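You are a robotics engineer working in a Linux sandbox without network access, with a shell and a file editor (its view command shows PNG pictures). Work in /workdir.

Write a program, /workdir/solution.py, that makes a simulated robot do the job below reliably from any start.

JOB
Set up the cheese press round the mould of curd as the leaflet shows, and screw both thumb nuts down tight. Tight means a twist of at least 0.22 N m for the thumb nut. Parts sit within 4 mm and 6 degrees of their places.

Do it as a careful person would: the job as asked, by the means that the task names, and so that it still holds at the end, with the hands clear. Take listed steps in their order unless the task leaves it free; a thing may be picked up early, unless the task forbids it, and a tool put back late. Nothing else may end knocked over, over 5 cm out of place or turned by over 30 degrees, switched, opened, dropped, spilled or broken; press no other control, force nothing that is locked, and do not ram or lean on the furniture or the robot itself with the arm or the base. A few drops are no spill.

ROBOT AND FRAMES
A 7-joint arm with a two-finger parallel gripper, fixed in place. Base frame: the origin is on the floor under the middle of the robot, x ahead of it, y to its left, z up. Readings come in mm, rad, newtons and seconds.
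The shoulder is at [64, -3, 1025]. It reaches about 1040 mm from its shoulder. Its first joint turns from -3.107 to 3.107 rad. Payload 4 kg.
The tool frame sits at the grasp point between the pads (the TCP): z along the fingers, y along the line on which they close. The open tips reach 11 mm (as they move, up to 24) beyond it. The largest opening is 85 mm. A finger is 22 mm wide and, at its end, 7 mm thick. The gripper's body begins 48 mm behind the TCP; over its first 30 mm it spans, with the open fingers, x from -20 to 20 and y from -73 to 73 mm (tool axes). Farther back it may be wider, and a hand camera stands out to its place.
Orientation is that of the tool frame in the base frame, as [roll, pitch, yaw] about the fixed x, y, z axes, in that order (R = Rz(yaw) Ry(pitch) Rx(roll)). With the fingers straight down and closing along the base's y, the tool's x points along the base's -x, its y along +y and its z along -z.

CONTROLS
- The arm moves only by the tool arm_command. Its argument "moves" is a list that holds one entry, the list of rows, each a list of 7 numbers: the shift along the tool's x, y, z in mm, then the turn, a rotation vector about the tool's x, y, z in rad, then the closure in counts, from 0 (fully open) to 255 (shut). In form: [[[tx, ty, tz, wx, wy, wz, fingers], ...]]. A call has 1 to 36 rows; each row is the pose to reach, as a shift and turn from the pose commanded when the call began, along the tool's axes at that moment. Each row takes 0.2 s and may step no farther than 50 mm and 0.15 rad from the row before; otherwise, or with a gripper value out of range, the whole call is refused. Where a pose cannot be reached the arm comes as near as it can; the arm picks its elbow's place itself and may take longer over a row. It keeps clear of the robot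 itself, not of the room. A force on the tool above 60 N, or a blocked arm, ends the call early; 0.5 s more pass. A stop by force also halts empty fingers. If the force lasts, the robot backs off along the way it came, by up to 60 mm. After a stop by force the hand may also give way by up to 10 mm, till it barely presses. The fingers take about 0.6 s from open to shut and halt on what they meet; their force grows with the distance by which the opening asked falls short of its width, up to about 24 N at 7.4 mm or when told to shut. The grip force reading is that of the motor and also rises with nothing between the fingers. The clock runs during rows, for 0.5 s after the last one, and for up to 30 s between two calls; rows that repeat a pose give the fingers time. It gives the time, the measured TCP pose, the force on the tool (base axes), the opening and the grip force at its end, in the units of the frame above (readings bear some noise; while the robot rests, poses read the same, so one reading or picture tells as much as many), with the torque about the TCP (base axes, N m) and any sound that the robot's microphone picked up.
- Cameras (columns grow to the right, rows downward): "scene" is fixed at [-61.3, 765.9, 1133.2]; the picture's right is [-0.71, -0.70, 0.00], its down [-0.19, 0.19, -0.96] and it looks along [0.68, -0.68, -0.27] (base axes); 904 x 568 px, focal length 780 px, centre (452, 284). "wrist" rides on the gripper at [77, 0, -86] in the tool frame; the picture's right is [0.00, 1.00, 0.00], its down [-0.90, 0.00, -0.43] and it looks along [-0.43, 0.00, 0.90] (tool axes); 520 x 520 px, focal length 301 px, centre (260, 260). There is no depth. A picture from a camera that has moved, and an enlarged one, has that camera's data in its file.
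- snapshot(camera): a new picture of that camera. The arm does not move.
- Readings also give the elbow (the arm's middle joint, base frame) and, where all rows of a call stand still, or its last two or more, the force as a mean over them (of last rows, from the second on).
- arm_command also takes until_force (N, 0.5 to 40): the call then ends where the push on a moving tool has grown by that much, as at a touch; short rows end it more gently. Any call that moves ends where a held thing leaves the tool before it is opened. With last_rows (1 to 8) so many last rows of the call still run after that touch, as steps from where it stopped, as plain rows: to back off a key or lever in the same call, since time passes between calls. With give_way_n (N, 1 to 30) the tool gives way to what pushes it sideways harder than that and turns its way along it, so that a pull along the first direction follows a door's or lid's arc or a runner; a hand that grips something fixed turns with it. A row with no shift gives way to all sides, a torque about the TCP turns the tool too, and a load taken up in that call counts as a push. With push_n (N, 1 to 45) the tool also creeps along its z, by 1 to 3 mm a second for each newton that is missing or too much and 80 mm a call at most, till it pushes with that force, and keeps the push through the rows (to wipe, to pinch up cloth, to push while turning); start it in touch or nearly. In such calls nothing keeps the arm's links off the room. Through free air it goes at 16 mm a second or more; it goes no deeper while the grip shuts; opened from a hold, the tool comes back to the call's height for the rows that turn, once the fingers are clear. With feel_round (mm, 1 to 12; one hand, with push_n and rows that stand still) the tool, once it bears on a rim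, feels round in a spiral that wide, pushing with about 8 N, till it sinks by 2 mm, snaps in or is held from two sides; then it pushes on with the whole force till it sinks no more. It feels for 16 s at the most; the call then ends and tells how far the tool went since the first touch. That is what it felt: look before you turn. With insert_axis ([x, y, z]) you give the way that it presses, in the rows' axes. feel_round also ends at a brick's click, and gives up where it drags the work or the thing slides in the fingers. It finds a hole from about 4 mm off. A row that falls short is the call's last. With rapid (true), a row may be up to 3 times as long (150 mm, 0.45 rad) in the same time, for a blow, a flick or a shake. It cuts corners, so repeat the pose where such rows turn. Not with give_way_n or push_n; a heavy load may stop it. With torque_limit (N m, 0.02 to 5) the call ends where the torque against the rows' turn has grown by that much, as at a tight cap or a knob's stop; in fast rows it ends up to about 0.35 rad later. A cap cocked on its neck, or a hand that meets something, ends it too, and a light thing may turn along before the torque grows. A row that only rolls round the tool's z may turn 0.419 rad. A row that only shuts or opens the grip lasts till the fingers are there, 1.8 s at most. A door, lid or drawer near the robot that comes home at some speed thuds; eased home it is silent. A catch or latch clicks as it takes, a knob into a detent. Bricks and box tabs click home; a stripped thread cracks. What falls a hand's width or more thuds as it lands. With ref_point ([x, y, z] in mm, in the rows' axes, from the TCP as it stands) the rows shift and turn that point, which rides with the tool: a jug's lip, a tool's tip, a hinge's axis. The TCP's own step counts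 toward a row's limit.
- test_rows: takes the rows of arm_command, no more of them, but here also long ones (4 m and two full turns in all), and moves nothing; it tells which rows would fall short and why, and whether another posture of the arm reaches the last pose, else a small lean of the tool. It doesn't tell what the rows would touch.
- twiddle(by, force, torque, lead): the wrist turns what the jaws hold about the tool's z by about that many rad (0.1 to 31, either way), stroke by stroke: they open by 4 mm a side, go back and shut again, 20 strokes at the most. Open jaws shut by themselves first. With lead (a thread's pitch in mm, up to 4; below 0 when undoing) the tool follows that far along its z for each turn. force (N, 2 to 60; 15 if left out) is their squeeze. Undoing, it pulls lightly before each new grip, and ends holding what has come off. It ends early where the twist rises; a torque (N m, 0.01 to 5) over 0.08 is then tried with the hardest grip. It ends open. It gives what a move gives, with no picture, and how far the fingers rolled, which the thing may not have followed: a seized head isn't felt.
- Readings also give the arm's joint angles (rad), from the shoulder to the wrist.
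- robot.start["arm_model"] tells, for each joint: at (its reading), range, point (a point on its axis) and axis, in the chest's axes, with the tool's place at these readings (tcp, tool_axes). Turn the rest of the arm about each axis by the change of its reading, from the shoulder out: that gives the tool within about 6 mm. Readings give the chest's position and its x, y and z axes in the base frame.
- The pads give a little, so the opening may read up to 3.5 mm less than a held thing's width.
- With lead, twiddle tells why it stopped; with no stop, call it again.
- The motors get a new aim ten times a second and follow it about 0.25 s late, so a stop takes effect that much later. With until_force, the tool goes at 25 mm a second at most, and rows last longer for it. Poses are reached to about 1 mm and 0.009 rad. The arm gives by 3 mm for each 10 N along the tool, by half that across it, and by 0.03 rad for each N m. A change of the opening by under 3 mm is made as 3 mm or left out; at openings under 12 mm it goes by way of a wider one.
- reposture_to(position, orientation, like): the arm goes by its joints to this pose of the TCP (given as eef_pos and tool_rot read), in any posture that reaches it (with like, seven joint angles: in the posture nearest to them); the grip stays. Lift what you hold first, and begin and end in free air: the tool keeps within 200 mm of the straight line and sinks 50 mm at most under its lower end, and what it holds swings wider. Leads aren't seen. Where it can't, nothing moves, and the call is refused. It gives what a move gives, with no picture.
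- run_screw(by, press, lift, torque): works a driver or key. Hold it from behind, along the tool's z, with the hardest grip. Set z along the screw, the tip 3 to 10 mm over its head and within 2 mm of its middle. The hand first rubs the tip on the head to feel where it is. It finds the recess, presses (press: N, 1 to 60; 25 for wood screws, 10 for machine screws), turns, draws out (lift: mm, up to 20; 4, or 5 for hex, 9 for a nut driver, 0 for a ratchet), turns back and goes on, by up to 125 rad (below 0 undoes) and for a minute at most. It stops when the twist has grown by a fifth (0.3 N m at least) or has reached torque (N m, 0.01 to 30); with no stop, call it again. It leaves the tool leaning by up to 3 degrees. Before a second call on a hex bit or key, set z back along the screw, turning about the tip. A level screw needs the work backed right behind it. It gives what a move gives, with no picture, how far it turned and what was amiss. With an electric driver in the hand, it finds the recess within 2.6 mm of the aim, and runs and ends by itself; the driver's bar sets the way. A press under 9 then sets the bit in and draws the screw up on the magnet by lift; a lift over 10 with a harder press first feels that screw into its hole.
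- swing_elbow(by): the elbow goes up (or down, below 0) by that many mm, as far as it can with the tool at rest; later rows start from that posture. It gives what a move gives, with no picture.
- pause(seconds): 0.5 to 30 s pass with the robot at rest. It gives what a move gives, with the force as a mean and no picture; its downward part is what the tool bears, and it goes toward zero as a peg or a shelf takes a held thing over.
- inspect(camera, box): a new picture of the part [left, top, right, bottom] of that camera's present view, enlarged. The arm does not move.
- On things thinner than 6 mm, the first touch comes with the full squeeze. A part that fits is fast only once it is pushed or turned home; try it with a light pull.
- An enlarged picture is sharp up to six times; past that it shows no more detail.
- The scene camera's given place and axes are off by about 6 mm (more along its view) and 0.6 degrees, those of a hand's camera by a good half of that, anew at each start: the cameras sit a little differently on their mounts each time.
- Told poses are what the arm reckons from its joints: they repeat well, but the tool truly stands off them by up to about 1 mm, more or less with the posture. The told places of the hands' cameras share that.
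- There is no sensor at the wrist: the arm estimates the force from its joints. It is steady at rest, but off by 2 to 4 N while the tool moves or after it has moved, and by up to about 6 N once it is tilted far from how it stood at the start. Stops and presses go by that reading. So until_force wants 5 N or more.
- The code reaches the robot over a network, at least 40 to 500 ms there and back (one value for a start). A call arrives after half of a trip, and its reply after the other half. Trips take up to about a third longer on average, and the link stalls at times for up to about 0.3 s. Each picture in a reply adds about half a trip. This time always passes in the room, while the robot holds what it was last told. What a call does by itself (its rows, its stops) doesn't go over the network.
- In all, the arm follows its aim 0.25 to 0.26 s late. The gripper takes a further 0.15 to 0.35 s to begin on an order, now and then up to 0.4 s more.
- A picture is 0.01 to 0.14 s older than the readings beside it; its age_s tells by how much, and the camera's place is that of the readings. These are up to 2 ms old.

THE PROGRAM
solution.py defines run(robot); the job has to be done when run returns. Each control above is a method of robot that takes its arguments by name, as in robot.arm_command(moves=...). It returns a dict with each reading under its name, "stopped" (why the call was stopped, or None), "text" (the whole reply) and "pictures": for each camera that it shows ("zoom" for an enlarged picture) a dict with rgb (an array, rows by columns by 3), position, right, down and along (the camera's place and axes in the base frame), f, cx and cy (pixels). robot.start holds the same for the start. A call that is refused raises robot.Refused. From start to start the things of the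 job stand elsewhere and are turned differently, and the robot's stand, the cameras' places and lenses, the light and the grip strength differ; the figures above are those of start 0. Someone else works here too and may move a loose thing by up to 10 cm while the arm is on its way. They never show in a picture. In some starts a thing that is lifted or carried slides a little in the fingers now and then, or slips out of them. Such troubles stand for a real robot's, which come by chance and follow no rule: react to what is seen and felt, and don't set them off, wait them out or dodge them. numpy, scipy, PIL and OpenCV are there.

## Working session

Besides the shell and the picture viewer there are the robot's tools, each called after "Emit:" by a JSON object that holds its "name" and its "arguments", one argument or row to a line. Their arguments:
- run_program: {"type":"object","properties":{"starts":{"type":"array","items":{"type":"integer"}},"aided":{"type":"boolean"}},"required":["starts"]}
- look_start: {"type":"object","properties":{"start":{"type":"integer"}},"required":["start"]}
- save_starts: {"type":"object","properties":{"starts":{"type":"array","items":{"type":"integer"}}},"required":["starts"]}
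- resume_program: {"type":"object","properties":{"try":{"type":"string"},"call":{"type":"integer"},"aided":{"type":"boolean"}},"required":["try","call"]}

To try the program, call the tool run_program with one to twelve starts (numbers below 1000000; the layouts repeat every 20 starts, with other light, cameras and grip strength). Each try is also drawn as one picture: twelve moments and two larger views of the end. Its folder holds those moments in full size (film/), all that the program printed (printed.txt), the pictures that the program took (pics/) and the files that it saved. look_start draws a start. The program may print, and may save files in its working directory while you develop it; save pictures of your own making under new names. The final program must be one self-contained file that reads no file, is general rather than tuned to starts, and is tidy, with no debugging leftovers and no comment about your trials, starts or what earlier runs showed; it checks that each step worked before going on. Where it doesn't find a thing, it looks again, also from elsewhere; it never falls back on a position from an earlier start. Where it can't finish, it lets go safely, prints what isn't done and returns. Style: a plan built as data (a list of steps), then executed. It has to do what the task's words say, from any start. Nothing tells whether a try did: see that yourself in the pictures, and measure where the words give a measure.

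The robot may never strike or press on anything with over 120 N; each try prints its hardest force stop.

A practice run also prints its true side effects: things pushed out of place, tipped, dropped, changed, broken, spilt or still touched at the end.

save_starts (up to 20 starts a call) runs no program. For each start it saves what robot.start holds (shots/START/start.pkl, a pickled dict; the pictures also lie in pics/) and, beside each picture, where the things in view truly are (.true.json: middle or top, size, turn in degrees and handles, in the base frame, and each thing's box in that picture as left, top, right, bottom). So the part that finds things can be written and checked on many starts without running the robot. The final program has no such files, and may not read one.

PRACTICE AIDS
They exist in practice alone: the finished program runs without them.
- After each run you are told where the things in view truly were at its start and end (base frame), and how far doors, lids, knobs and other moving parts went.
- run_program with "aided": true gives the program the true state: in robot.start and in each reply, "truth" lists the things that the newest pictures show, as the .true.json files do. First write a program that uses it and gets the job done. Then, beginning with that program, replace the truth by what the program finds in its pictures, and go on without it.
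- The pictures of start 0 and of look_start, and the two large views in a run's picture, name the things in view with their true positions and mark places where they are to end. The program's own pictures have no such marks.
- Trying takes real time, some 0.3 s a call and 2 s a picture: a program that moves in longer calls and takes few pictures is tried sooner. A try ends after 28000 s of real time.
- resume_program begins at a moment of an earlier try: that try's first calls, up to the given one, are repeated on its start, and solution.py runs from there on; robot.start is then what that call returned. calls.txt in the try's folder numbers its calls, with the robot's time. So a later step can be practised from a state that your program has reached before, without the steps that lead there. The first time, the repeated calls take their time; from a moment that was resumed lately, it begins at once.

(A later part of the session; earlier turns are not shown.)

```bash
cd /workdir; ls; ls dev; wc -l dev/p*.py; python3 dev/sm.py 035 66 67 72 74 | cut -c1-220 | tail -150
```

```text
__pycache__
dev
dev_bak_0712
pics
runs
shots
solution.py
start0
v
bak
build.sh
c1.py
core.py
d_feel.py
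d_log.py
d_noise.py
d_probe.py
d_resume.py
d_servo.py
d_side.py
d_survey.py
d_torque.py
d_tumble.py
data.py
e1.py
e2.py
e3.py
e4.py
e5.py
e6.py
e7.py
edit.py
lib0.py
lib1.py
m1.py
m2.py
old_p2.txt
p1_shapes.py
p2_vision.py
p3_arm.py
p4_bench.py
p5_steps.py
sheet.py
showfit.py
sm.py
t1.py
t10.py
t11.py
t12.py
t13.py
t14.py
t15.py
t16.py
t17.py
t18.py
t19.py
t2.py
t20.py
t21.py
t22.py
t23.py
t24.py
t25.py
t26.py
t27.py
t28.py
t29.py
t3.py
t30.py
t31.py
t32.py
t33.py
t34.py
t35.py
t36.py
t37.py
t38.py
t39.py
t4.py
t40.py
t41.py
t42.py
t43.py
t44.py
t45.py
t46.py
t47.py
t48.py
t5.py
t50.py
t51.py
t52.py
t53.py
t54.py
t55.py
t56.py
t6.py
t7.py
t8.py
t9.py
tl.sh
vis.py
  279 dev/p1_shapes.py
  286 dev/p2_vision.py
  176 dev/p3_arm.py
  256 dev/p4_bench.py
  462 dev/p5_steps.py
 1459 total
  c342 block: exam#25 block tipped 1 free [770.3  22.5 783.5] 0.57/0.30/0.67  
  c342 block: survey 9 clutter 1427 missing ['block']
  c342 block: TROUBLE put the block was not found
  c347 block: fit#28 check_place block moved [-2.7 -4.0 -2.9] deg [ 2.6  0.1 -0.0] 0.39/0.00/0.45 
  c386 block: exam#26 block tipped 0 level [ 779.6 -284.5  781.0] 0.14/0.08/0.93  
  c386 block: exam#27 block tipped 0 free [ 780.6 -286.0  776.4] 0.23/0.08/0.88  
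  c393 block: exam#28 block tipped 0 level [ 778.3 -295.1  769.1] 0.26/0.16/0.96  
  c393 block: exam#29 block tipped 0 free [ 781.6 -290.1  758.8] 0.37/0.11/0.94  
  c400 block: exam#30 block tipped 0 level [ 777.4 -285.2  782.6] 0.15/0.11/0.92  
  c400 block: exam#31 block tipped 0 free [ 779.7 -288.6  774.1] 0.23/0.12/0.81  
  c408 block: exam#32 block tipped 1 level [532.3 484.4 775.8] 0.34/0.19/0.75  
  c408 block: exam#33 block tipped 1 free [525.9 485.2 785.5] 0.45/0.18/0.75  
  c415 block: exam#34 block tipped 1 level [528.7 483.7 772.8] 0.36/0.19/0.75  
  c415 block: exam#35 block tipped 1 free [523.0 484.5 782.5] 0.46/0.18/0.76  
  c415 block: survey 9 clutter 1427 missing ['block']
  c415 block: TROUBLE put the block was not found
  c420 block: fit#30 check_place block moved [-1.7 -4.0 -4.1] deg [ 1.9  0.8 -0.0] 0.34/0.00/0.44 
  c470 block: exam#36 block tipped 1 level [318.1 414.1 771.1] 0.28/0.20/0.75  
  c470 block: exam#37 block tipped 1 free [317.3 413.9 773.5] 0.37/0.21/0.76  
  c477 block: exam#38 block tipped 1 level [319.5 253.6 769.7] 0.18/0.29/0.77  
  c477 block: exam#39 block tipped 1 free [321.7 252.7 772.7] 0.37/0.25/0.76  
  c484 block: exam#40 block tipped 0 level [ 776.6 -298.6  763.2] 0.26/0.14/0.92  
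  c484 block: exam#41 block tipped 0 free [ 779.1 -297.1  756.5] 0.39/0.14/0.92  
  c492 block: exam#42 block tipped 1 level [770.1  23.9 789.4] 0.35/0.27/0.77  
  c492 block: exam#43 block tipped 1 free [769.4  23.8 788.3] 0.56/0.28/0.70  
  c500 block: exam#44 block tipped 1 level [320.2 366.2 769.3] 0.15/0.24/0.76  
  c500 block: exam#45 block tipped 1 free [318.8 361.6 771.6] 0.31/0.24/0.76  
  c500 block: survey 9 clutter 1427 missing ['block']
  c500 block: TROUBLE put the block was not found
  c505 block: fit#32 check_place block moved [-1.2 -3.8 -4.2] deg [ 0.6  0.9 -0.0] 0.32/0.00/0.43 
  c544 block: exam#46 block tipped 0 level [ 779.6 -285.4  783.4] 0.16/0.08/0.92  
  c544 block: exam#47 block tipped 0 free [ 778.4 -285.0  778.0] 0.26/0.12/0.88  
  c551 block: exam#48 block tipped 0 level [ 777.8 -287.7  779.9] 0.13/0.11/0.94  
  c551 block: exam#49 block tipped 0 free [ 778.9 -286.7  774.8] 0.25/0.10/0.88  
  c559 block: exam#50 block tipped 1 level [533.6 484.4 777.8] 0.35/0.18/0.75  
  c559 block: exam#51 block tipped 1 free [526.9 485.2 787.6] 0.50/0.18/0.75  
  c565 block: exam#52 block tipped 1 level [532.8 484.3 777.6] 0.36/0.20/0.75  
  c565 block: exam#53 block tipped 1 free [526.6 484.9 784.9] 0.46/0.19/0.75  
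  c573 block: exam#54 block tipped 0 level [ 777.1 -294.9  772.9] 0.20/0.15/0.96  
  c573 block: exam#55 block tipped 0 free [ 780.7 -289.7  763.7] 0.33/0.14/0.93  
  c573 block: survey 9 clutter 1427 missing ['block']
  c573 block: TROUBLE put the block was not found
  c578 block: fit#34 check_place block moved [-2.5 -4.3 -4.0] deg [ 2.8  1.0 -0.0] 0.36/0.00/0.45 
  c627 block: exam#56 block tipped 0 level [ 773.9 -299.0  760.0] 0.28/0.11/0.95  
  c627 block: exam#57 block tipped 0 free [ 779.6 -298.5  751.7] 0.40/0.13/0.95  
  c634 block: exam#58 block tipped 0 level [ 774.7 -292.9  777.4] 0.13/0.13/0.93  
  c634 block: exam#59 block tipped 0 free [ 776.0 -299.7  768.0] 0.33/0.11/0.84  
  c642 block: exam#60 block tipped 1 level [317.2 416.3 767.8] 0.27/0.20/0.74  
  c642 block: exam#61 block tipped 1 free [315.4 416.4 764.6] 0.35/0.21/0.76  
  c649 block: exam#62 block tipped 1 level [318.6 416.6 778.2] 0.31/0.19/0.75  
  c649 block: exam#63 block tipped 1 free [317.8 416.9 773.9] 0.28/0.21/0.69  
  c657 block: exam#64 block tipped 0 level [ 775.8 -297.5  764.8] 0.24/0.14/0.94  
  c657 block: exam#65 block tipped 0 free [ 778.6 -296.6  758.0] 0.38/0.16/0.89  
  c665 block: exam#66 block tipped 1 level [319.1 362.5 766.8] 0.14/0.27/0.75  
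  c665 block: exam#67 block tipped 1 free [319.1 362.5 771.6] 0.36/0.24/0.75  
  c665 block: survey 9 clutter 1427 missing ['block']
  c665 block: TROUBLE put the block was not found
  end 1217.9s c666 real 1150
035_start74 blocked {} repost 16 tw 
  c123 mould: fit#13 check_place mould moved [0.2 0.3 6.5] deg [-0.2 -0.8 -0.0] 0.76/0.63/0.45 
  c189 dark bar: stop stopped in row 6: the held thing left the tool; the commanded pose is  [463.6, 357.6, 892.3] F [-1.2, 2.6, -0.7] w 0.0
  c189 dark bar: TROUBLE insert the part slipped out of the fingers
  c190 dark bar: SOUND heard: thud
  c196 dark bar: fit#31 check_place dark bar moved [ -2.5   1.5 -10.5] deg [4.0 0.1 0.0] 0.09/0.04/0.46 
  c228 dark bar: survey 8 clutter 1329 missing ['dark bar']
  c228 dark bar: TROUBLE put the dark bar was not found
  c233 dark bar: fit#33 check_place dark bar moved [ -2.3   1.8 -10.4] deg [ 3.7  1.1 -0.0] 0.10/0.04/0.46 
  c283 dark bar: exam#0 dark bar tipped 1 level [340.2 539.5 759.9] 0.08/0.29/0.90 hollow -0.05 
  c283 dark bar: exam#1 dark bar tipped 1 level [337.2 535.9 759.9] 0.08/0.27/0.91 hollow 0.21 
  c283 dark bar: exam#2 dark bar tipped 1 free [337.3 538.4 756.4] 0.09/0.28/0.90 hollow -0.23 
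  c283 dark bar: exam#3 dark bar tipped 1 free [337.8 536.1 757.9] 0.11/0.27/0.90 hollow 0.20 
  c291 dark bar: exam#4 dark bar tipped 1 level [337.7 601.8 764.7] 0.09/0.29/0.91 hollow 0.19 
  c291 dark bar: exam#5 dark bar tipped 1 level [337.1 604.3 764.7] 0.08/0.27/0.90 hollow -0.22 
  c291 dark bar: exam#6 dark bar tipped 1 free [334.3 603.1 767.2] 0.13/0.27/0.91 hollow 0.26 
  c291 dark bar: exam#7 dark bar tipped 1 free [334.0 602.6 770.4] 0.11/0.26/0.90 hollow -0.22 
  c299 dark bar: exam#8 dark bar tipped 1 level [338.8 534.6 777.3] 0.05/0.26/0.90 hollow -0.07 
  c299 dark bar: exam#9 dark bar tipped 1 level [337.6 538.1 777.3] 0.07/0.24/0.91 hollow 0.04 
  c299 dark bar: exam#10 dark bar tipped 1 free [338.3 532.0 767.9] 0.09/0.26/0.90 hollow -0.18 
  c299 dark bar: exam#11 dark bar tipped 1 free [338.3 531.8 768.7] 0.11/0.25/0.90 hollow 0.18 
  c307 dark bar: exam#12 dark bar tipped 1 level [335.6 599.7 784.5] 0.07/0.26/0.91 hollow 0.21 
  c307 dark bar: exam#13 dark bar tipped 1 level [336.7 600.3 784.5] 0.08/0.26/0.90 hollow -0.13 
  c307 dark bar: exam#14 dark bar tipped 1 free [335.0 603.0 785.5] 0.12/0.26/0.91 hollow 0.17 
  c307 dark bar: exam#15 dark bar tipped 1 free [335.1 604.3 785.5] 0.11/0.24/0.90 hollow -0.17 
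  c315 dark bar: exam#16 dark bar tipped 1 level [337.8 522.7 787.3] 0.05/0.22/0.90 hollow -0.11 
  c315 dark bar: exam#17 dark bar tipped 1 level [334.5 526.1 787.3] 0.06/0.23/0.91 hollow 0.20 
  c315 dark bar: exam#18 dark bar tipped 1 free [342.4 526.1 779.3] 0.08/0.26/0.93 hollow -0.08 
  c315 dark bar: exam#19 dark bar tipped 1 free [333.2 528.7 785.2] 0.12/0.22/0.91 hollow 0.26 
  c315 dark bar: survey 8 clutter 1329 missing ['dark bar']
  c315 dark bar: TROUBLE put the dark bar was not found
  c320 dark bar: fit#35 check_place dark bar moved [ -2.1   1.3 -11.5] deg [ 3.1 -0.6 -0.0] 0.10/0.05/0.46 
  c360 dark bar: exam#20 dark bar tipped 1 level [422.2 430.5 757.0] 0.18/0.13/0.87 hollow -0.10 
  c360 dark bar: exam#21 dark bar tipped 1 level [422.2 426.3 757.0] 0.17/0.14/0.89 hollow 0.14 
  c360 dark bar: exam#22 dark bar tipped 1 free [428.1 429.9 762.6] 0.45/0.05/0.89 hollow 0.05 
  c360 dark bar: exam#23 dark bar tipped 1 free [428.1 427.0 763.1] 0.40/0.04/0.91 hollow -0.05 
  c360 dark bar: survey 8 clutter 1329 missing ['dark bar']
  c360 dark bar: TROUBLE put the dark bar was not found
  c366 dark bar: fit#37 check_place dark bar moved [ -2.5   1.8 -10.7] deg [ 2.6  2.7 -0.0] 0.10/0.04/0.46 
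  c418 dark bar: exam#24 dark bar tipped 1 level [336.6 557.8 761.3] 0.06/0.29/0.90 hollow -0.23 
  c418 dark bar: exam#25 dark bar tipped 1 level [336.4 556.6 761.3] 0.10/0.29/0.91 hollow 0.23 
  c418 dark bar: exam#26 dark bar tipped 1 free [337.1 558.3 761.0] 0.09/0.30/0.90 hollow -0.18 
  c418 dark bar: exam#27 dark bar tipped 1 free [336.5 556.2 761.4] 0.11/0.29/0.90 hollow 0.23 
  c426 dark bar: exam#28 dark bar tipped 1 level [337.5 606.5 763.6] 0.10/0.29/0.91 hollow 0.17 
  c426 dark bar: exam#29 dark bar tipped 1 level [337.2 597.0 763.6] 0.07/0.27/0.90 hollow -0.22 
  c426 dark bar: exam#30 dark bar tipped 1 free [333.8 610.7 767.9] 0.16/0.27/0.91 hollow 0.22 
  c426 dark bar: exam#31 dark bar tipped 1 free [333.7 603.8 770.6] 0.12/0.25/0.90 hollow -0.20 
  c434 dark bar: exam#32 dark bar tipped 1 level [338.9 547.8 779.4] 0.06/0.28/0.90 hollow -0.05 
  c434 dark bar: exam#33 dark bar tipped 1 level [339.9 546.9 779.4] 0.08/0.28/0.91 hollow 0.05 
  c434 dark bar: exam#34 dark bar tipped 1 free [341.0 548.9 776.9] 0.10/0.29/0.93 hollow -0.06 
  c434 dark bar: exam#35 dark bar tipped 1 free [337.3 548.1 770.9] 0.11/0.28/0.91 hollow 0.25 
  c442 dark bar: exam#36 dark bar tipped 1 level [334.2 531.4 790.6] 0.05/0.26/0.90 hollow -0.20 
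  c442 dark bar: exam#37 dark bar tipped 1 level [334.1 528.4 790.6] 0.06/0.25/0.91 hollow 0.20 
  c442 dark bar: exam#38 dark bar tipped 1 free [339.9 526.7 781.9] 0.07/0.27/0.90 hollow -0.08 
  c442 dark bar: exam#39 dark bar tipped 1 free [333.2 535.0 790.4] 0.11/0.24/0.91 hollow 0.22 
  c450 dark bar: exam#40 dark bar tipped 1 level [338.4 536.3 772.6] 0.09/0.27/0.90 hollow -0.04 
  c450 dark bar: exam#41 dark bar tipped 1 level [336.0 535.2 772.6] 0.08/0.26/0.91 hollow 0.17 
  c450 dark bar: exam#42 dark bar tipped 1 free [337.4 532.6 765.5] 0.11/0.28/0.90 hollow -0.17 
  c450 dark bar: exam#43 dark bar tipped 1 free [338.3 532.1 763.8] 0.12/0.27/0.90 hollow 0.17 
  c450 dark bar: survey 8 clutter 1329 missing ['dark bar']
  c450 dark bar: TROUBLE put the dark bar was not found
  c455 dark bar: fit#39 check_place dark bar moved [ -2.5   1.5 -10.8] deg [ 3.7 -1.8  0.0] 0.13/0.04/0.46 
  c494 dark bar: exam#44 dark bar tipped 1 level [422.2 429.7 757.0] 0.18/0.12/0.87 hollow -0.10 
  c494 dark bar: exam#45 dark bar tipped 1 level [428.5 428.1 757.0] 0.17/0.05/0.88 hollow -0.13 
  c494 dark bar: exam#46 dark bar tipped 1 free [428.1 427.6 763.0] 0.48/0.04/0.89 hollow 0.02 
  c494 dark bar: exam#47 dark bar tipped 1 free [428.1 433.3 762.8] 0.42/0.04/0.89 hollow -0.02 
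  c494 dark bar: survey 8 clutter 1329 missing ['dark bar']
  c494 dark bar: TROUBLE put the dark bar was not found
  c499 dark bar: fit#41 check_place dark bar moved [ -1.8   1.1 -11.3] deg [ 2.0 -1.9  0.0] 0.10/0.05/0.46 
  c550 dark bar: exam#48 dark bar tipped 1 level [340.2 606.8 777.5] 0.08/0.28/0.91 hollow 0.10 
  c550 dark bar: exam#49 dark bar tipped 1 level [337.9 601.6 777.5] 0.07/0.26/0.90 hollow -0.14 
  c550 dark bar: exam#50 dark bar tipped 1 free [334.0 607.4 780.3] 0.12/0.25/0.91 hollow 0.23 
  c550 dark bar: exam#51 dark bar tipped 1 free [334.2 604.2 780.3] 0.13/0.25/0.91 hollow -0.23 
  c558 dark bar: exam#52 dark bar tipped 1 level [338.5 600.4 789.9] 0.06/0.27/0.91 hollow 0.10 
  c558 dark bar: exam#53 dark bar tipped 1 level [334.6 598.2 789.9] 0.08/0.25/0.90 hollow -0.20 
  c558 dark bar: exam#54 dark bar tipped 1 free [334.6 603.3 789.2] 0.14/0.25/0.91 hollow 0.20 
  c558 dark bar: exam#55 dark bar tipped 1 free [335.4 605.1 789.8] 0.12/0.24/0.90 hollow -0.12 
  c566 dark bar: exam#56 dark bar tipped 1 level [339.3 603.4 771.3] 0.07/0.28/0.91 hollow 0.09 
  c566 dark bar: exam#57 dark bar tipped 1 level [340.0 604.3 771.3] 0.08/0.26/0.90 hollow -0.09 
  c566 dark bar: exam#58 dark bar tipped 1 free [333.9 598.3 776.7] 0.11/0.25/0.91 hollow 0.22 
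  c566 dark bar: exam#59 dark bar tipped 1 free [334.2 600.9 774.8] 0.11/0.24/0.90 hollow -0.23 
  c574 dark bar: exam#60 dark bar tipped 1 level [336.8 539.4 766.1] 0.07/0.25/0.90 hollow -0.21 
  c574 dark bar: exam#61 dark bar tipped 1 level [336.1 538.6 766.1] 0.10/0.24/0.91 hollow 0.25 
  c574 dark bar: exam#62 dark bar tipped 1 free [339.0 536.7 759.5] 0.13/0.26/0.90 hollow -0.20 
  c574 dark bar: exam#63 dark bar tipped 1 free [339.5 535.1 758.1] 0.12/0.26/0.91 hollow 0.20 
  c582 dark bar: exam#64 dark bar tipped 1 level [338.8 547.2 773.1] 0.05/0.25/0.91 hollow 0.04 
  c582 dark bar: exam#65 dark bar tipped 1 level [338.7 549.4 773.1] 0.05/0.26/0.90 hollow -0.04 
  c582 dark bar: exam#66 dark bar tipped 1 free [336.2 551.1 770.3] 0.12/0.25/0.90 hollow 0.20 
  c582 dark bar: exam#67 dark bar tipped 1 free [338.7 551.3 773.1] 0.09/0.26/0.90 hollow -0.04 
  c582 dark bar: survey 8 clutter 1329 missing ['dark bar']
  c582 dark bar: TROUBLE put the dark bar was not found
  end 1041.4s c583 real 1229
```

```bash
cd /workdir; cat dev/p1_shapes.py dev/p2_vision.py
```

```text
"""Sets up the cheese press round the mould of curd and tightens both thumb nuts.

Lengths are in mm, angles in rad, places in the robot's base frame. Parts are found by
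fitting models of their shapes to pictures from the wrist camera.
"""
import copy
import itertools
import re
from collections import Counter, namedtuple
from contextlib import suppress
from dataclasses import dataclass

import cv2
import numpy as np
from scipy import ndimage, sparse
from scipy.spatial import Delaunay, cKDTree
from scipy.spatial.transform import Rotation

X, Y, Z = np.eye(3)
QUARTER = np.pi / 2
TABLE = 740.0                               # height of the table top
WORK_AREA = (290, 930, -420, 660)           # x and y limits of the search for parts
RODS = (-85.0, 85.0)                        # the rods' places along the base and the bars


class Trouble(Exception):
    """Something did not go as planned."""


# ---------------------------------------------------------------- geometry

def unit(v):
    return v / np.maximum(np.linalg.norm(v, axis=-1, keepdims=True), 1e-9)


def turn(vector):
    return Rotation.from_rotvec(vector).as_matrix()


def turn_vector(R):
    return Rotation.from_matrix(R).as_rotvec()


def wrap(angle, period=2 * np.pi):
    return (angle + period / 2) % period - period / 2


def bearing(v):
    return float(np.arctan2(v[1], v[0]))


def direction(angle):
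    return np.array([np.cos(angle), np.sin(angle), 0.0])


def at_height(point, z):
    return np.array([point[0], point[1], z], float)


@dataclass
class Pose:
    p: np.ndarray
    R: np.ndarray

    def __matmul__(self, other):
        return Pose(self.p + self.R @ other.p, self.R @ other.R)

    def inverse(self):
        return Pose(-self.R.T @ self.p, self.R.T)

    def out(self, points):
        return points @ self.R.T + self.p

    def into(self, points):
        return (points - self.p) @ self.R

    def turned(self, R, about):
        return Pose(about + R @ (self.p - about), R @ self.R)

    def shifted(self, by):
        return Pose(self.p + by, self.R)

    def spun(self, angle):
        return Pose(self.p, self.R @ turn(angle * Z))

    @property
    def tipped(self):
        """By how many quarter turns it is off upright."""
        return round(np.arccos(np.clip(self.R[2, 2], -1, 1)) / QUARTER)


HERE = Pose(np.zeros(3), np.eye(3))


class Round(namedtuple("Round", "r low high bevel bore x lobes", defaults=(0.0, 0.0, 0.0, 0.0))):
    """An upright cylinder or tube with bevelled ends. Eight lobes may swell it by a share of its radius."""

    def distance(self, P):
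        out = np.hypot(P[..., 0] - self.x, P[..., 1])
        if self.lobes:
            out = out / (1 + self.lobes * np.cos(8 * np.arctan2(P[..., 1], P[..., 0])))
        side = np.maximum(out - self.r, self.bore - out) if self.bore else out - self.r
        end = np.maximum(self.low - P[..., 2], P[..., 2] - self.high)
        inside = np.maximum(np.maximum(side, end), (side + end + self.bevel) * 0.707)
        return np.where((side > 0) & (end > 0), np.maximum(inside, np.hypot(side, end)), inside)

    def edges(self, eye=None):
        """Points and tangents of the rims, and of the outline as seen from `eye`."""
        b, rims = self.bevel, set()
        for r, top in [(self.r, self.r - b)] + [(self.bore, self.bore + b)] * bool(self.bore):
            rims |= {(top, self.high), (r, self.high - b), (r, self.low + b)}
        for r, z in sorted(rims):
            a = np.linspace(0, 2 * np.pi, int(np.clip(r * 3, 24, 90)), endpoint=False)[:, None]
            ring = np.hstack([np.cos(a), np.sin(a), 0 * a]) * (1 + self.lobes * np.cos(8 * a))
            yield r * ring + [self.x, 0, z], unit(np.roll(ring, -1, 0) - np.roll(ring, 1, 0))
        if eye is not None and np.hypot(*eye[:2]) > 1.1 * self.r:
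            z = np.arange(self.low + b + 1, self.high - b, 2.5)[:, None]
            for side in (-1, 1):
                a = bearing(eye) + side * np.arccos(self.r / np.hypot(*eye[:2]))
                yield self.r * direction(a) + z * Z, np.tile(Z, (len(z), 1))


class Box(namedtuple("Box", "low high")):
    """A box between two corners."""

    def distance(self, P):
        d = np.maximum(self.low - P, P - self.high)
        return np.linalg.norm(np.maximum(d, 0), axis=-1) + np.minimum(d.max(-1), 0)

    def edges(self, eye):
        for axis, corner in itertools.product(range(3), self.corners):
            if corner[axis] == self.low[axis]:
                along = np.eye(3)[axis]
                s = np.arange(2, self.high[axis] - self.low[axis] - 1, 4.0)[:, None]
                yield corner + s * along, np.tile(along, (len(s), 1))

    @property
    def corners(self):
        return np.array(list(itertools.product(*zip(self.low, self.high))), float)


class Shape:
    """Solids less holes, and the colours of their skin. The origin is the middle of the foot."""

    def __init__(self, solids, holes, *colours):
        self.solids, self.holes, self.colours = solids, holes, colours
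        self.round = isinstance(solids[0], Round)
        self.half = np.max([(s.r, s.r) if self.round else s.high[:2] for s in solids], 0)
        self.height = max(s.high if self.round else s.high[2] for s in solids)
        self.radius = np.linalg.norm([*self.half[self.round:], self.height / 2])
        self.skin = self.surface()
        points = np.vstack([self.edges(1e4 * Z)[0], self.skin])
        self.hull = points[np.unique(np.round(points / 7), axis=0, return_index=True)[1]]

    def distance(self, P):
        d = np.min([s.distance(P) for s in self.solids], 0)
        return np.max([d] + [-h.distance(P) for h in self.holes], 0)

    def surface(self):
        step = max(1.5, np.sqrt(self.half.prod()) / 14)
        axes = [np.arange(-h - step, h + 2 * step, step) for h in self.half]
        P = np.stack(np.meshgrid(*axes, np.arange(-step, self.height + 2 * step, step)), -1).reshape(-1, 3)
        P = P[abs(self.distance(P)) < step / 2 + 0.01]
        for _ in range(3):
            slope = np.stack([self.distance(P + e) - self.distance(P - e) for e in np.eye(3) * 0.05], -1)
            P = P - unit(slope) * self.distance(P)[:, None]
        return P[abs(self.distance(P)) < 0.1]

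    def edges(self, eye):
        edges = itertools.chain(*(s.edges(eye) for s in self.solids), *(h.edges() for h in self.holes))
        P, T = map(np.vstack, zip(*edges))
        real = abs(self.distance(P)) < 0.3
        return P[real], T[real]


@dataclass(eq=False)
class Thing:
    kind: str
    pose: Pose

    @property
    def shape(self):
        return LYING_SPRING if self.kind == "spring" and self.pose.tipped == 1 else SHAPES[self.kind]

    def distance(self, P):
        return self.shape.distance(self.pose.into(P))

    @property
    def middle(self):
        return self.pose.out(Z * self.shape.height / 2)

    @property
    def has_yaw(self):
        """Whether it looks different when turned on the spot."""
        return not self.shape.round or abs(self.pose.R[2, 2]) < 0.88

    def reversed(self):
        """The same thing end for end."""
        return Thing(self.kind, self.pose.turned(turn(np.pi * self.pose.R[:, 1]), self.middle))

    def on_edge(self, side):
        """The same thing tilted onto the edge of its foot at this side, not so far that it would fall over."""
        outward = self.pose.R @ side
        angle = 0.75 * np.arctan2(self.shape.half[1], self.shape.height / 2)
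        edge = self.pose.p + self.shape.half[1] * outward
        return Thing(self.kind, self.pose.turned(turn(angle * np.cross(Z, outward)), edge))

    def lookalikes(self):
        """The thing itself and, if it lies on its side and is too stubby to tell which way, turned every way."""
        stubby = self.pose.tipped == 1 and self.shape.round and self.shape.height < 3 * self.shape.half[0]
        angles = np.arange(6 * (1 + (self.kind in ONE_WAY)) if stubby else 1) * np.pi / 6
        return [Thing(self.kind, self.pose.turned(turn(angle * Z), self.middle)) for angle in angles]


def resting(kind, spot, yaw=0.0, tipped=0):
    """A part that rests on this spot, tipped by so many quarter turns."""
    shape = SHAPES[kind]
    R = turn(yaw * Z) @ turn(tipped * QUARTER * (Y if shape.round else X))
    middle = spot + Z * (shape.half[1] if tipped == 1 else shape.height / 2)
    return Thing(kind, Pose(middle - R[:, 2] * shape.height / 2, R))


# ---------------------------------------------------------------- the parts and the hand

# Colours as (red - green, green - blue, brightness) on a log scale, relative to the table
# top: first the mean, then the tolerance.
COLOURS = {
    "curd": ((0.08, 0.45, -0.1), (0.1, 0.2, 0.5)),
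    "pine": ((0.09, 0.19, 0.1), (0.07, 0.11, 0.5)),
    "walnut": ((0.48, 0.32, -0.95), (0.17, 0.2, 0.6)),
    "beech": ((0.30, 0.48, -0.15), (0.13, 0.22, 0.5)),
    "brass": ((0.37, 0.85, -0.55), (0.2, 0.4, 0.7)),
    "blue": ((-0.46, -0.38, -0.35), (0.25, 0.25, 0.6)),
    "black": ((0.08, 0.0, -1.6), (0.2, 0.25, 0.55)),
    "white": ((-0.04, -0.05, 0.35), (0.1, 0.15, 0.35)),
    "steel": ((0.08, 0.07, -0.4), (0.1, 0.15, 0.6)),
    "coil": ((0.02, -0.02, -0.25), (0.15, 0.2, 1.2)),
}
ROD_HOLES = [Round(4.8, -0.25, 18.25, x=x) for x in RODS]
SHAPES = {
    "base": Shape([Box((-110, -75, 0), (110, 75, 32))], [Round(61, 26, 32.25)], "pine"),
    "rod": Shape([Round(4, 0, 179, 0.8)], [], "steel"),
    "pan": Shape([Round(60, 0, 18, 0, 58), Round(50, 3, 9, 1, 46), Round(58.5, 0, 4)], [], "steel"),
    "mould": Shape([Round(45, 0, 72, 0, 42), Round(42.5, 0, 49)], [], "white", "curd"),
    "follower": Shape([Round(40, 0, 8, 0.8), Round(9, 6, 26, 2)], [], "blue"),
    "block": Shape([Round(20, 0, 40, 0.8, 9.6)], [], "beech"),
    "dark bar": Shape([Box((-105, -17, 0), (105, 17, 18))], ROD_HOLES + [Round(9.5, 8, 18.25)], "walnut"),
    "post": Shape([Round(9, 0, 85, 0.8), *(Round(9, stripe, stripe + 5) for stripe in (60, 67, 74))], [], "white"),
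    "seat": Shape([Round(14, 0, 10, 0.8, 4.8)], [], "brass"),
    "spring": Shape([Round(9.2, 0, 36, 1.2, 6)], [], "coil"),
    "pale bar": Shape([Box((-105, -17, 0), (105, 17, 16))],
                      [hole._replace(high=16.25) for hole in ROD_HOLES] + [Round(10.5, -0.25, 16.25)], "pine"),
    "nut": Shape([Round(17.3, 6, 20, 1.5), Round(9, 0, 7)], [Round(4, -0.25, 20.25)], "black"),
    "lobed nut": Shape([Round(17.3, 6, 20, 1.5, lobes=0.04)], [Round(4, -0.25, 20.25, lobes=0.04)], "black"),
}
LYING_SPRING = Shape([Round(9.2, 0, 36)], [], "coil")
# Parts that can come to lie on their sides: some are turned upright in the hand, some tipped onto their feet.
TURNED, TIPPED = ("block", "post", "seat", "spring", "nut"), ("mould", "dark bar", "pale bar")
ONE_WAY = ("post", "nut", "mould", "dark bar")      # those of them that have a top end


def fingertip(opening):
    """How far the fingertips reach beyond the TCP."""
    return float(np.sqrt(57.5 ** 2 - (opening / 2 - 5.5) ** 2) - 33)


def finger_boxes(opening):
    """The fingers and their links, in the tool frame."""
    y, z = opening / 2, fingertip(opening)
    finger = [((-11, y, z - 38), (11, y + 7, z)), ((-9, y + 7, z - 40), (9, y + 14, z - 5)),
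              ((-18, y + 1, z - 57), (18, y + 31, z - 38)), ((-20, 9, -90), (20, max(y + 31, 62), z - 55))]
    mirrored = [((a[0], -b[1], a[2]), (b[0], -a[1], b[2])) for a, b in finger]
    return [Box(*b) for b in finger + mirrored] + [Box((-20, -38, -80), (20, 38, -48))]


# The gripper's body, the wrist, its fitting and the camera, in the tool frame.
WRIST_BOXES = [Box((-55, -42, -130), (42, 42, -80)), Box((-46, -46, -340), (46, 46, -130)),
               Box((40, -46, -175), (85, 46, -140)), Box((42, -20, -125), (108, 20, -76))]
WRIST_CORNERS = np.vstack([box.corners for box in WRIST_BOXES])


# ---------------------------------------------------------------- seeing

def smooth(image, sigma):
    return cv2.GaussianBlur(image, (0, 0), sigma)


def edge_field(image, sigma):
    """Edges as vectors at twice their angle, of length near 1 where the edge is clear."""
    image = smooth(image, sigma)
    gx, gy = (cv2.Sobel(image, cv2.CV_32F, *d, scale=sigma / 8) for d in ((1, 0), (0, 1)))
    xx, yy, xy = (np.einsum("ijk,ijk->ij", a, b) for a, b in ((gx, gx), (gy, gy), (gx, gy)))
    return np.dstack([xx - yy, 2 * xy]) / (xx + yy + 0.03 ** 2)[..., None]


def edge_pattern(tangents):
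    """What `edge_field` holds at edges that run this way."""
    twice = 2 * np.arctan2(tangents[:, 1], tangents[:, 0])
    return -np.c_[np.cos(twice), np.sin(twice)]


class View:
    """A picture from the wrist camera. `seat` corrects the told place of the camera."""

    def __init__(self, picture, tool, opening, seat):
        self.rgb, self.f = picture["rgb"], picture["f"]
        self.centre = np.array([picture["cx"], picture["cy"]])
        axes = np.array([picture[k] for k in ("right", "down", "along")], float).T
        self.told = Pose(np.array(picture["position"], float), Rotation.from_matrix(axes).as_matrix())
        self.tool, self.camera = tool, self.told @ seat
        self.log = smooth(np.log(self.rgb.astype(np.float32) + 6), 0.7)
        self.free = np.pad(np.ones(np.subtract(self.rgb.shape[:2], 6), np.float32), 3)
        for box in finger_boxes(opening):
            outline = cv2.convexHull(np.int32(self.project(tool.out(box.corners))))
            cv2.fillConvexPoly(self.free, outline, 0)
        self.fields = {}

    def project(self, P):
        local = self.camera.into(P)
        return local[..., :2] / np.maximum(local[..., 2:], 5) * self.f + self.centre

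    def sample(self, image, P):
        uv = (self.project(P) - 0.5).astype(np.float32)
        return cv2.remap(image, uv, None, cv2.INTER_LINEAR, borderMode=cv2.BORDER_REPLICATE)

    def pixel(self, point):
        """The size of a pixel at this point."""
        return max(self.camera.into(point)[2], 5) / self.f

    def sees(self, P, things):
        """Which points are in the picture and hidden neither by the hand nor by these things."""
        seen = self.sample(self.free, P[None])[0] > 0.9
        way = unit(self.camera.p - P)
        for thing in things:
            radius = thing.shape.radius
            depth = ((thing.middle - P) * way).sum(1, keepdims=True)
            near = seen & (np.linalg.norm(P + way * np.maximum(depth, 0) - thing.middle, axis=1) < radius)
            if near.any():
                first = np.maximum(depth[near] - radius, 0.6)
                steps = first + (depth[near] + radius - first) * np.linspace(0, 1, 36) ** 1.7
                rays = P[near, None] + way[near, None] * steps[..., None]
                seen[near] = (thing.distance(rays) > -0.12).all(1)
        return seen

    def suited_to(self, thing, white):
        """The view itself, or for a lying spring one in which its turns merge into one body on a dark ground."""
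        if thing.shape is not LYING_SPRING:
            return self
        size = int(6 / self.pixel(thing.middle)) | 1
        grey, disc = self.log.mean(2), cv2.getStructuringElement(cv2.MORPH_ELLIPSE, (size, size))
        ridges = cv2.morphologyEx(grey, cv2.MORPH_CLOSE, disc) - cv2.morphologyEx(grey, cv2.MORPH_OPEN, disc)
        light = white.mean() - 3 + 18 * np.clip(ridges - 0.05, 0, 0.16)
        view = copy.copy(self)
        view.log, view.fields = smooth(self.log + np.float32(light - grey)[..., None], size / 6), {}
        return view

    def edges_of(self, group, others):
        """The visible edge points of a group of things, and their tangents."""
        edges = [(t.pose, *t.shape.edges(t.pose.into(self.camera.p))) for t in group]
        P = np.vstack([pose.out(P) for pose, P, _ in edges])
        T = np.vstack([T @ pose.R.T for pose, _, T in edges])
        seen = self.sees(P, [*group, *(t for t in others if t not in group)])
        return P[seen], T[seen]

    def edge_match(self, P, T, moved, blur):
        """How well the picture's edges run along these, for each set of moved points."""
        sigma = max(1.4 ** round(np.log(blur / self.pixel(P.mean(0))) / np.log(1.4)), 0.8)
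        if sigma not in self.fields:
            self.fields[sigma] = edge_field(self.log, sigma)
        pattern = edge_pattern(self.project(P + T) - self.project(P))
        return np.einsum("ijk,jk->i", self.sample(self.fields[sigma], moved), pattern)

    def edge_offsets(self, P, T, across, reach):
        """How far across each edge the picture's edge lies, and its clearness."""
        pixel = self.pixel(P.mean(0))
        reach = max(reach, 1.6 * pixel)
        s = np.linspace(-1.5 * reach, 1.5 * reach, 49)
        line = P[:, None] + s[:, None] * across[:, None]
        profile = sum(self.sample(self.log, line + k * T[:, None]) for k in (-0.5, 0, 0.5)) / 3
        sigma = max(pixel * 0.7, reach / 10, 0.08) / (s[1] - s[0])
        slope = np.linalg.norm(ndimage.gaussian_filter1d(profile, sigma, axis=1, order=1), axis=-1) * sigma
        peaks = (slope == ndimage.maximum_filter1d(slope, 3, axis=1)) & (abs(s) <= reach)
        merit = peaks * np.sqrt(slope) * np.exp(-(s / reach) ** 2)
        best = merit.argmax(1)
        strength = slope[np.arange(len(P)), best] * (merit.max(1) > 0)
        return s[best], strength ** 2 / (strength ** 2 + 0.02 ** 2)


def likeness(log, colours, white):
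    """How like the nearest of some colours these pixels are, from 0 to 1."""
    tones = (log - white) @ np.float32([[1, 0, 0], [-1, 1, 1], [0, -1, 0]])
    offs = [(((tones - mean) / spread) ** 2).sum(-1) for mean, spread in np.float32([COLOURS[c] for c in colours])]
    return np.exp(-np.min(offs, 0) / 2)


def motions(view, P, frame, doubt):
    """How the points move before the camera as each of the twelve unknowns of a fit changes."""
    parts = []
    for sign, pose in ((1, frame), (-1, view.camera)):
        axes = sign * pose.R.T[:, None]
        parts += [axes + 0 * P, np.cross(axes, P - pose.p)]
    return np.vstack(parts) * doubt[:, None, None]


def search(edges, frame, doubt):
    """The change, in units of the doubt, that matches best: tried at random, ever more finely."""
    skip = sum(len(P) for _, P, _ in edges) // (150 + 25 * len(edges)) + 1
    edges = [(view, P[::skip], T[::skip], motions(view, P[::skip], frame, doubt)) for view, P, T in edges]
    reach = np.mean([np.sqrt((moves ** 2).sum((0, 2)).mean()) for *_, moves in edges])
    unknowns, chance, results = np.count_nonzero(doubt), np.random.default_rng(0), []
    for _ in range(min(unknowns - 1, 5) or 1):
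        best = np.zeros((1, 12))
        for size in (0.6, 0.3, 0.15, 0.08, 0.04):
            tries = best[chance.integers(len(best), size=min(30 * unknowns ** 2, 750))]
            tries = np.clip(tries + size * chance.normal(size=tries.shape), -1.2, 1.2) * (doubt > 0)
            tries, blur = np.vstack([best, tries]), max(reach * size / 14, 0.35)
            match = sum(view.edge_match(P, T, P + np.tensordot(tries, moves, 1), blur) for view, P, T, moves in edges)
            match *= 1 - 0.04 * (tries ** 2).sum(1)
            best = tries[np.argsort(-match)[:10]]
        results.append((match.max(), best[0]))
    return max(results, key=lambda result: result[0])[1]


def refinement(edges, frame, doubt, reach):
    """The change, in units of the doubt, that lays the edges on those seen within reach."""
    rows = []
    for view, P, T in edges:
        across = unit(np.cross(T, P - view.camera.p))
        slopes = (motions(view, P, frame, doubt) * across).sum(2).T
        rows.append(np.column_stack([slopes, *view.edge_offsets(P, T, across, reach)]))
    rows, step = np.vstack(rows), np.zeros(12)
    A, offset, clearness = rows[:, :12], rows[:, 12], rows[:, 13]
    for spread in (1.0, 0.6, 0.4, 0.3):
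        weight = clearness / (1 + ((offset - A @ step) / (spread * reach)) ** 2) ** 2
        step = np.linalg.solve(A.T * weight @ A + 4 * np.eye(12), A.T * weight @ offset)
    return step


def fit(views, group, others, doubt, frame=None, camera_doubt=(0,) * 6):
    """Moves a rigid group of things till its edges lie on those in the pictures.

    `doubt` is how far its place and turn may be off, along and about the axes of `frame`.
    With `camera_doubt` the camera's seat on the hand is fitted too, and the views are set by it.
    """
    doubt = np.r_[doubt, camera_doubt]
    frame = frame or HERE.shifted(np.mean([t.middle for t in group], 0))
    for reaches in ([None], [1.0, 0.8, 0.6, 0.45]):
        edges = [(view, *view.edges_of(group, others)) for view in views]
        edges = [e for e in edges if len(e[1]) > 8]
        for reach in reaches if edges else []:
            step = doubt * (refinement(edges, frame, doubt, reach) if reach else search(edges, frame, doubt))
            change = frame @ Pose(step[:3], turn(step[3:6])) @ frame.inverse()
            edges = [(view, change.out(P), T @ change.R.T) for view, P, T in edges]
            for thing in group:
                thing.pose = change @ thing.pose
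            for view in views:
                view.camera = view.camera @ Pose(step[6:9], turn(step[9:]))


Rating = namedtuple("Rating", "edges colour seen")


def rate(views, thing, others, white):
    """How well the thing's edges and colour agree with the pictures, and how much of it shows."""
    edge, colour, counts = 0.0, 0.0, np.zeros(2)
    skin = thing.pose.out(thing.shape.skin[::len(thing.shape.skin) // 300 + 1])
    for view in views:
        P, T = view.edges_of([thing], others)
        seen = skin[view.sees(skin, [thing, *(t for t in others if t is not thing)])]
        if len(P) and len(seen):
            edge += view.edge_match(P, T, P[None], 0.4)[0]
            colour += likeness(view.sample(view.log, seen[None]), thing.shape.colours, white).sum()
            counts += len(P), len(seen)
    return Rating(max(edge, 0) / (counts[0] + 10), colour / (counts[1] + 5), counts[1] / len(skin))


def hollow(views, thing):
    """How much more uneven the middle of a thing's top looks than the middle of its foot."""
    disc = thing.shape.half[1] * np.array([r * direction(k * np.pi / 8) for r in (0.2, 0.45, 0.75) for k in range(16)])
    below, above = sorted(views, key=lambda view: thing.pose.into(view.camera.p)[2])
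    ends = ((above, disc + thing.shape.height * Z), (below, disc))
    return np.subtract(*(view.sample(view.log, thing.pose.out(P)[None]).std(1).mean() for view, P in ends))


class Map:
    """Several pictures laid over each other as the table looks from above."""

    STEP = 1.5

    def __init__(self, views, white):
        x0, x1, y0, y1 = WORK_AREA
        x, y = np.meshgrid(np.arange(x0, x1, self.STEP), np.arange(y0, y1, self.STEP))
        self.cells, self.views, self.white = np.dstack([x, y, TABLE + 0 * x]), views, white

    def layers(self, model, height):
        """Edges, and likeness to the model's colours, on a plane at this height over the table."""
        total, count = 0.0, 0.3
        for view in self.views:
            P = self.cells + height * Z
            view = view.suited_to(Thing(model.kind, Pose(at_height(view.camera.p, TABLE), model.pose.R)), self.white)
            log, free = view.sample(view.log, P), view.sample(view.free, P)[..., None]
            total = total + free * np.dstack([edge_field(log, 0.9), likeness(log, model.shape.colours, self.white)])
            count = count + free
        return total / count

    def response(self, layer, P, values):
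        reach = int(np.abs(P[:, :2]).max() / self.STEP) + 2
        kernel = np.zeros((2 * reach + 1,) * 2, np.float32)
        column, row = np.int32(np.round(P[:, :2] / self.STEP)).T + reach
        np.add.at(kernel, (row, column), values / len(P))
        return cv2.filter2D(layer, -1, kernel, borderType=cv2.BORDER_CONSTANT)

    def guesses(self, kind, count, tipped=0, floor=0.0):
        """The places where a part of this kind most likely rests, so tipped and so high over the table."""
        model = resting(kind, 0 * Z, tipped=tipped)
        shape, pose, body = model.shape, model.pose, model.shape.solids[0]
        P, T = shape.edges(pose.into(1e4 * Z))
        P, T = pose.out(P), T @ pose.R.T
        height = max(pose.out(z * Z)[2] for z in (body.low, body.high)) if shape.round else P[:, 2].max()
        rim = (P[:, 2] > height - 2.5) & ((P[:, 2] < height + 2.5) | (tipped == 1)) & (abs(T[:, 2]) < 0.7)
        skin = pose.out(shape.skin[shape.distance(shape.skin + pose.R[2]) > 0.5])
        layers = self.layers(model, floor + height)
        period = 2 * np.pi if tipped and kind in ONE_WAY else np.pi
        yaws = np.arange(0, period, max(0.052, 3 / shape.radius)) if model.has_yaw else [0.0]
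        best, best_yaw = np.zeros((2, *self.cells.shape[:2]), np.float32)
        for yaw in yaws:
            R = turn(yaw * Z)
            pattern = edge_pattern(T[rim] @ R.T)
            edges = sum(self.response(layers[..., k], P[rim] @ R.T, pattern[:, k]) for k in (0, 1))
            score = np.maximum(edges, 0) ** 2 * (self.response(layers[..., 2], skin @ R.T, 1.0) + 0.1)
            best_yaw[score > best], best = yaw, np.maximum(score, best)
        if "black" in shape.colours:            # shadows are dark too, but have no light ground round them
            ring = (shape.radius + 14) * np.array([direction(angle) for angle in np.arange(40) * np.pi / 20])
            best /= self.response(layers[..., 2], ring, 1.0) + 0.1
        top = (best > 1e-4) & (best == ndimage.maximum_filter(best, 15))
        for k in np.argsort(-best[top])[:count]:
            yield resting(kind, self.cells[top][k] + floor * Z, best_yaw[top][k], tipped)


def stereo(a, b, step=2.5):
    """Points on what stands over the table, from two pictures taken side by side."""
    baseline = at_height(b.camera.p - a.camera.p, 0)
    u, v = np.meshgrid(np.arange(-700, 700, step), np.arange(-450, 450, step))
    P = at_height(a.camera.p + baseline / 2, TABLE) + np.dstack([u, v]) @ unit(np.array([baseline, np.cross(Z, baseline)]))
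    free = [view.sample(view.free, P) > 0.9 for view in (a, b)]
    matcher = cv2.StereoSGBM_create(-56, 176, 7, 1200, 7000, 1, 31, 12, 200, 2, cv2.STEREO_SGBM_MODE_SGBM_3WAY)
    shifts = matcher.compute(*(view.sample(view.rgb, P) * f[..., None] for view, f in zip((a, b), free))) / 16
    rows, columns = np.nonzero((shifts > 0) & free[0])
    shift, P = shifts[rows, columns], P[rows, columns]
    P = P + (a.camera.p - P) * (shift / (shift + np.linalg.norm(baseline) / step))[:, None]
    return P[free[1][rows, np.maximum(np.int32(columns - shift), 0)] & (P[:, 2] > TABLE + 12)]


def dense(P):
    """One point for each cell that holds several."""
    _, first, count = np.unique(np.round(P / 12), axis=0, return_index=True, return_counts=True)
    return P[first[count > 3]]


def standing(P):
    """The points without the small patches that float in the air."""
    pairs = cKDTree(P).query_pairs(32, output_type="ndarray")
    links = sparse.coo_matrix((np.ones(len(pairs)), pairs.T), shape=(len(P),) * 2)
    patch = sparse.csgraph.connected_components(links, directed=False)[1]
    return P[np.isin(patch, patch[P[:, 2] < TABLE + 35]) | (np.bincount(patch)[patch] > 60)]
```

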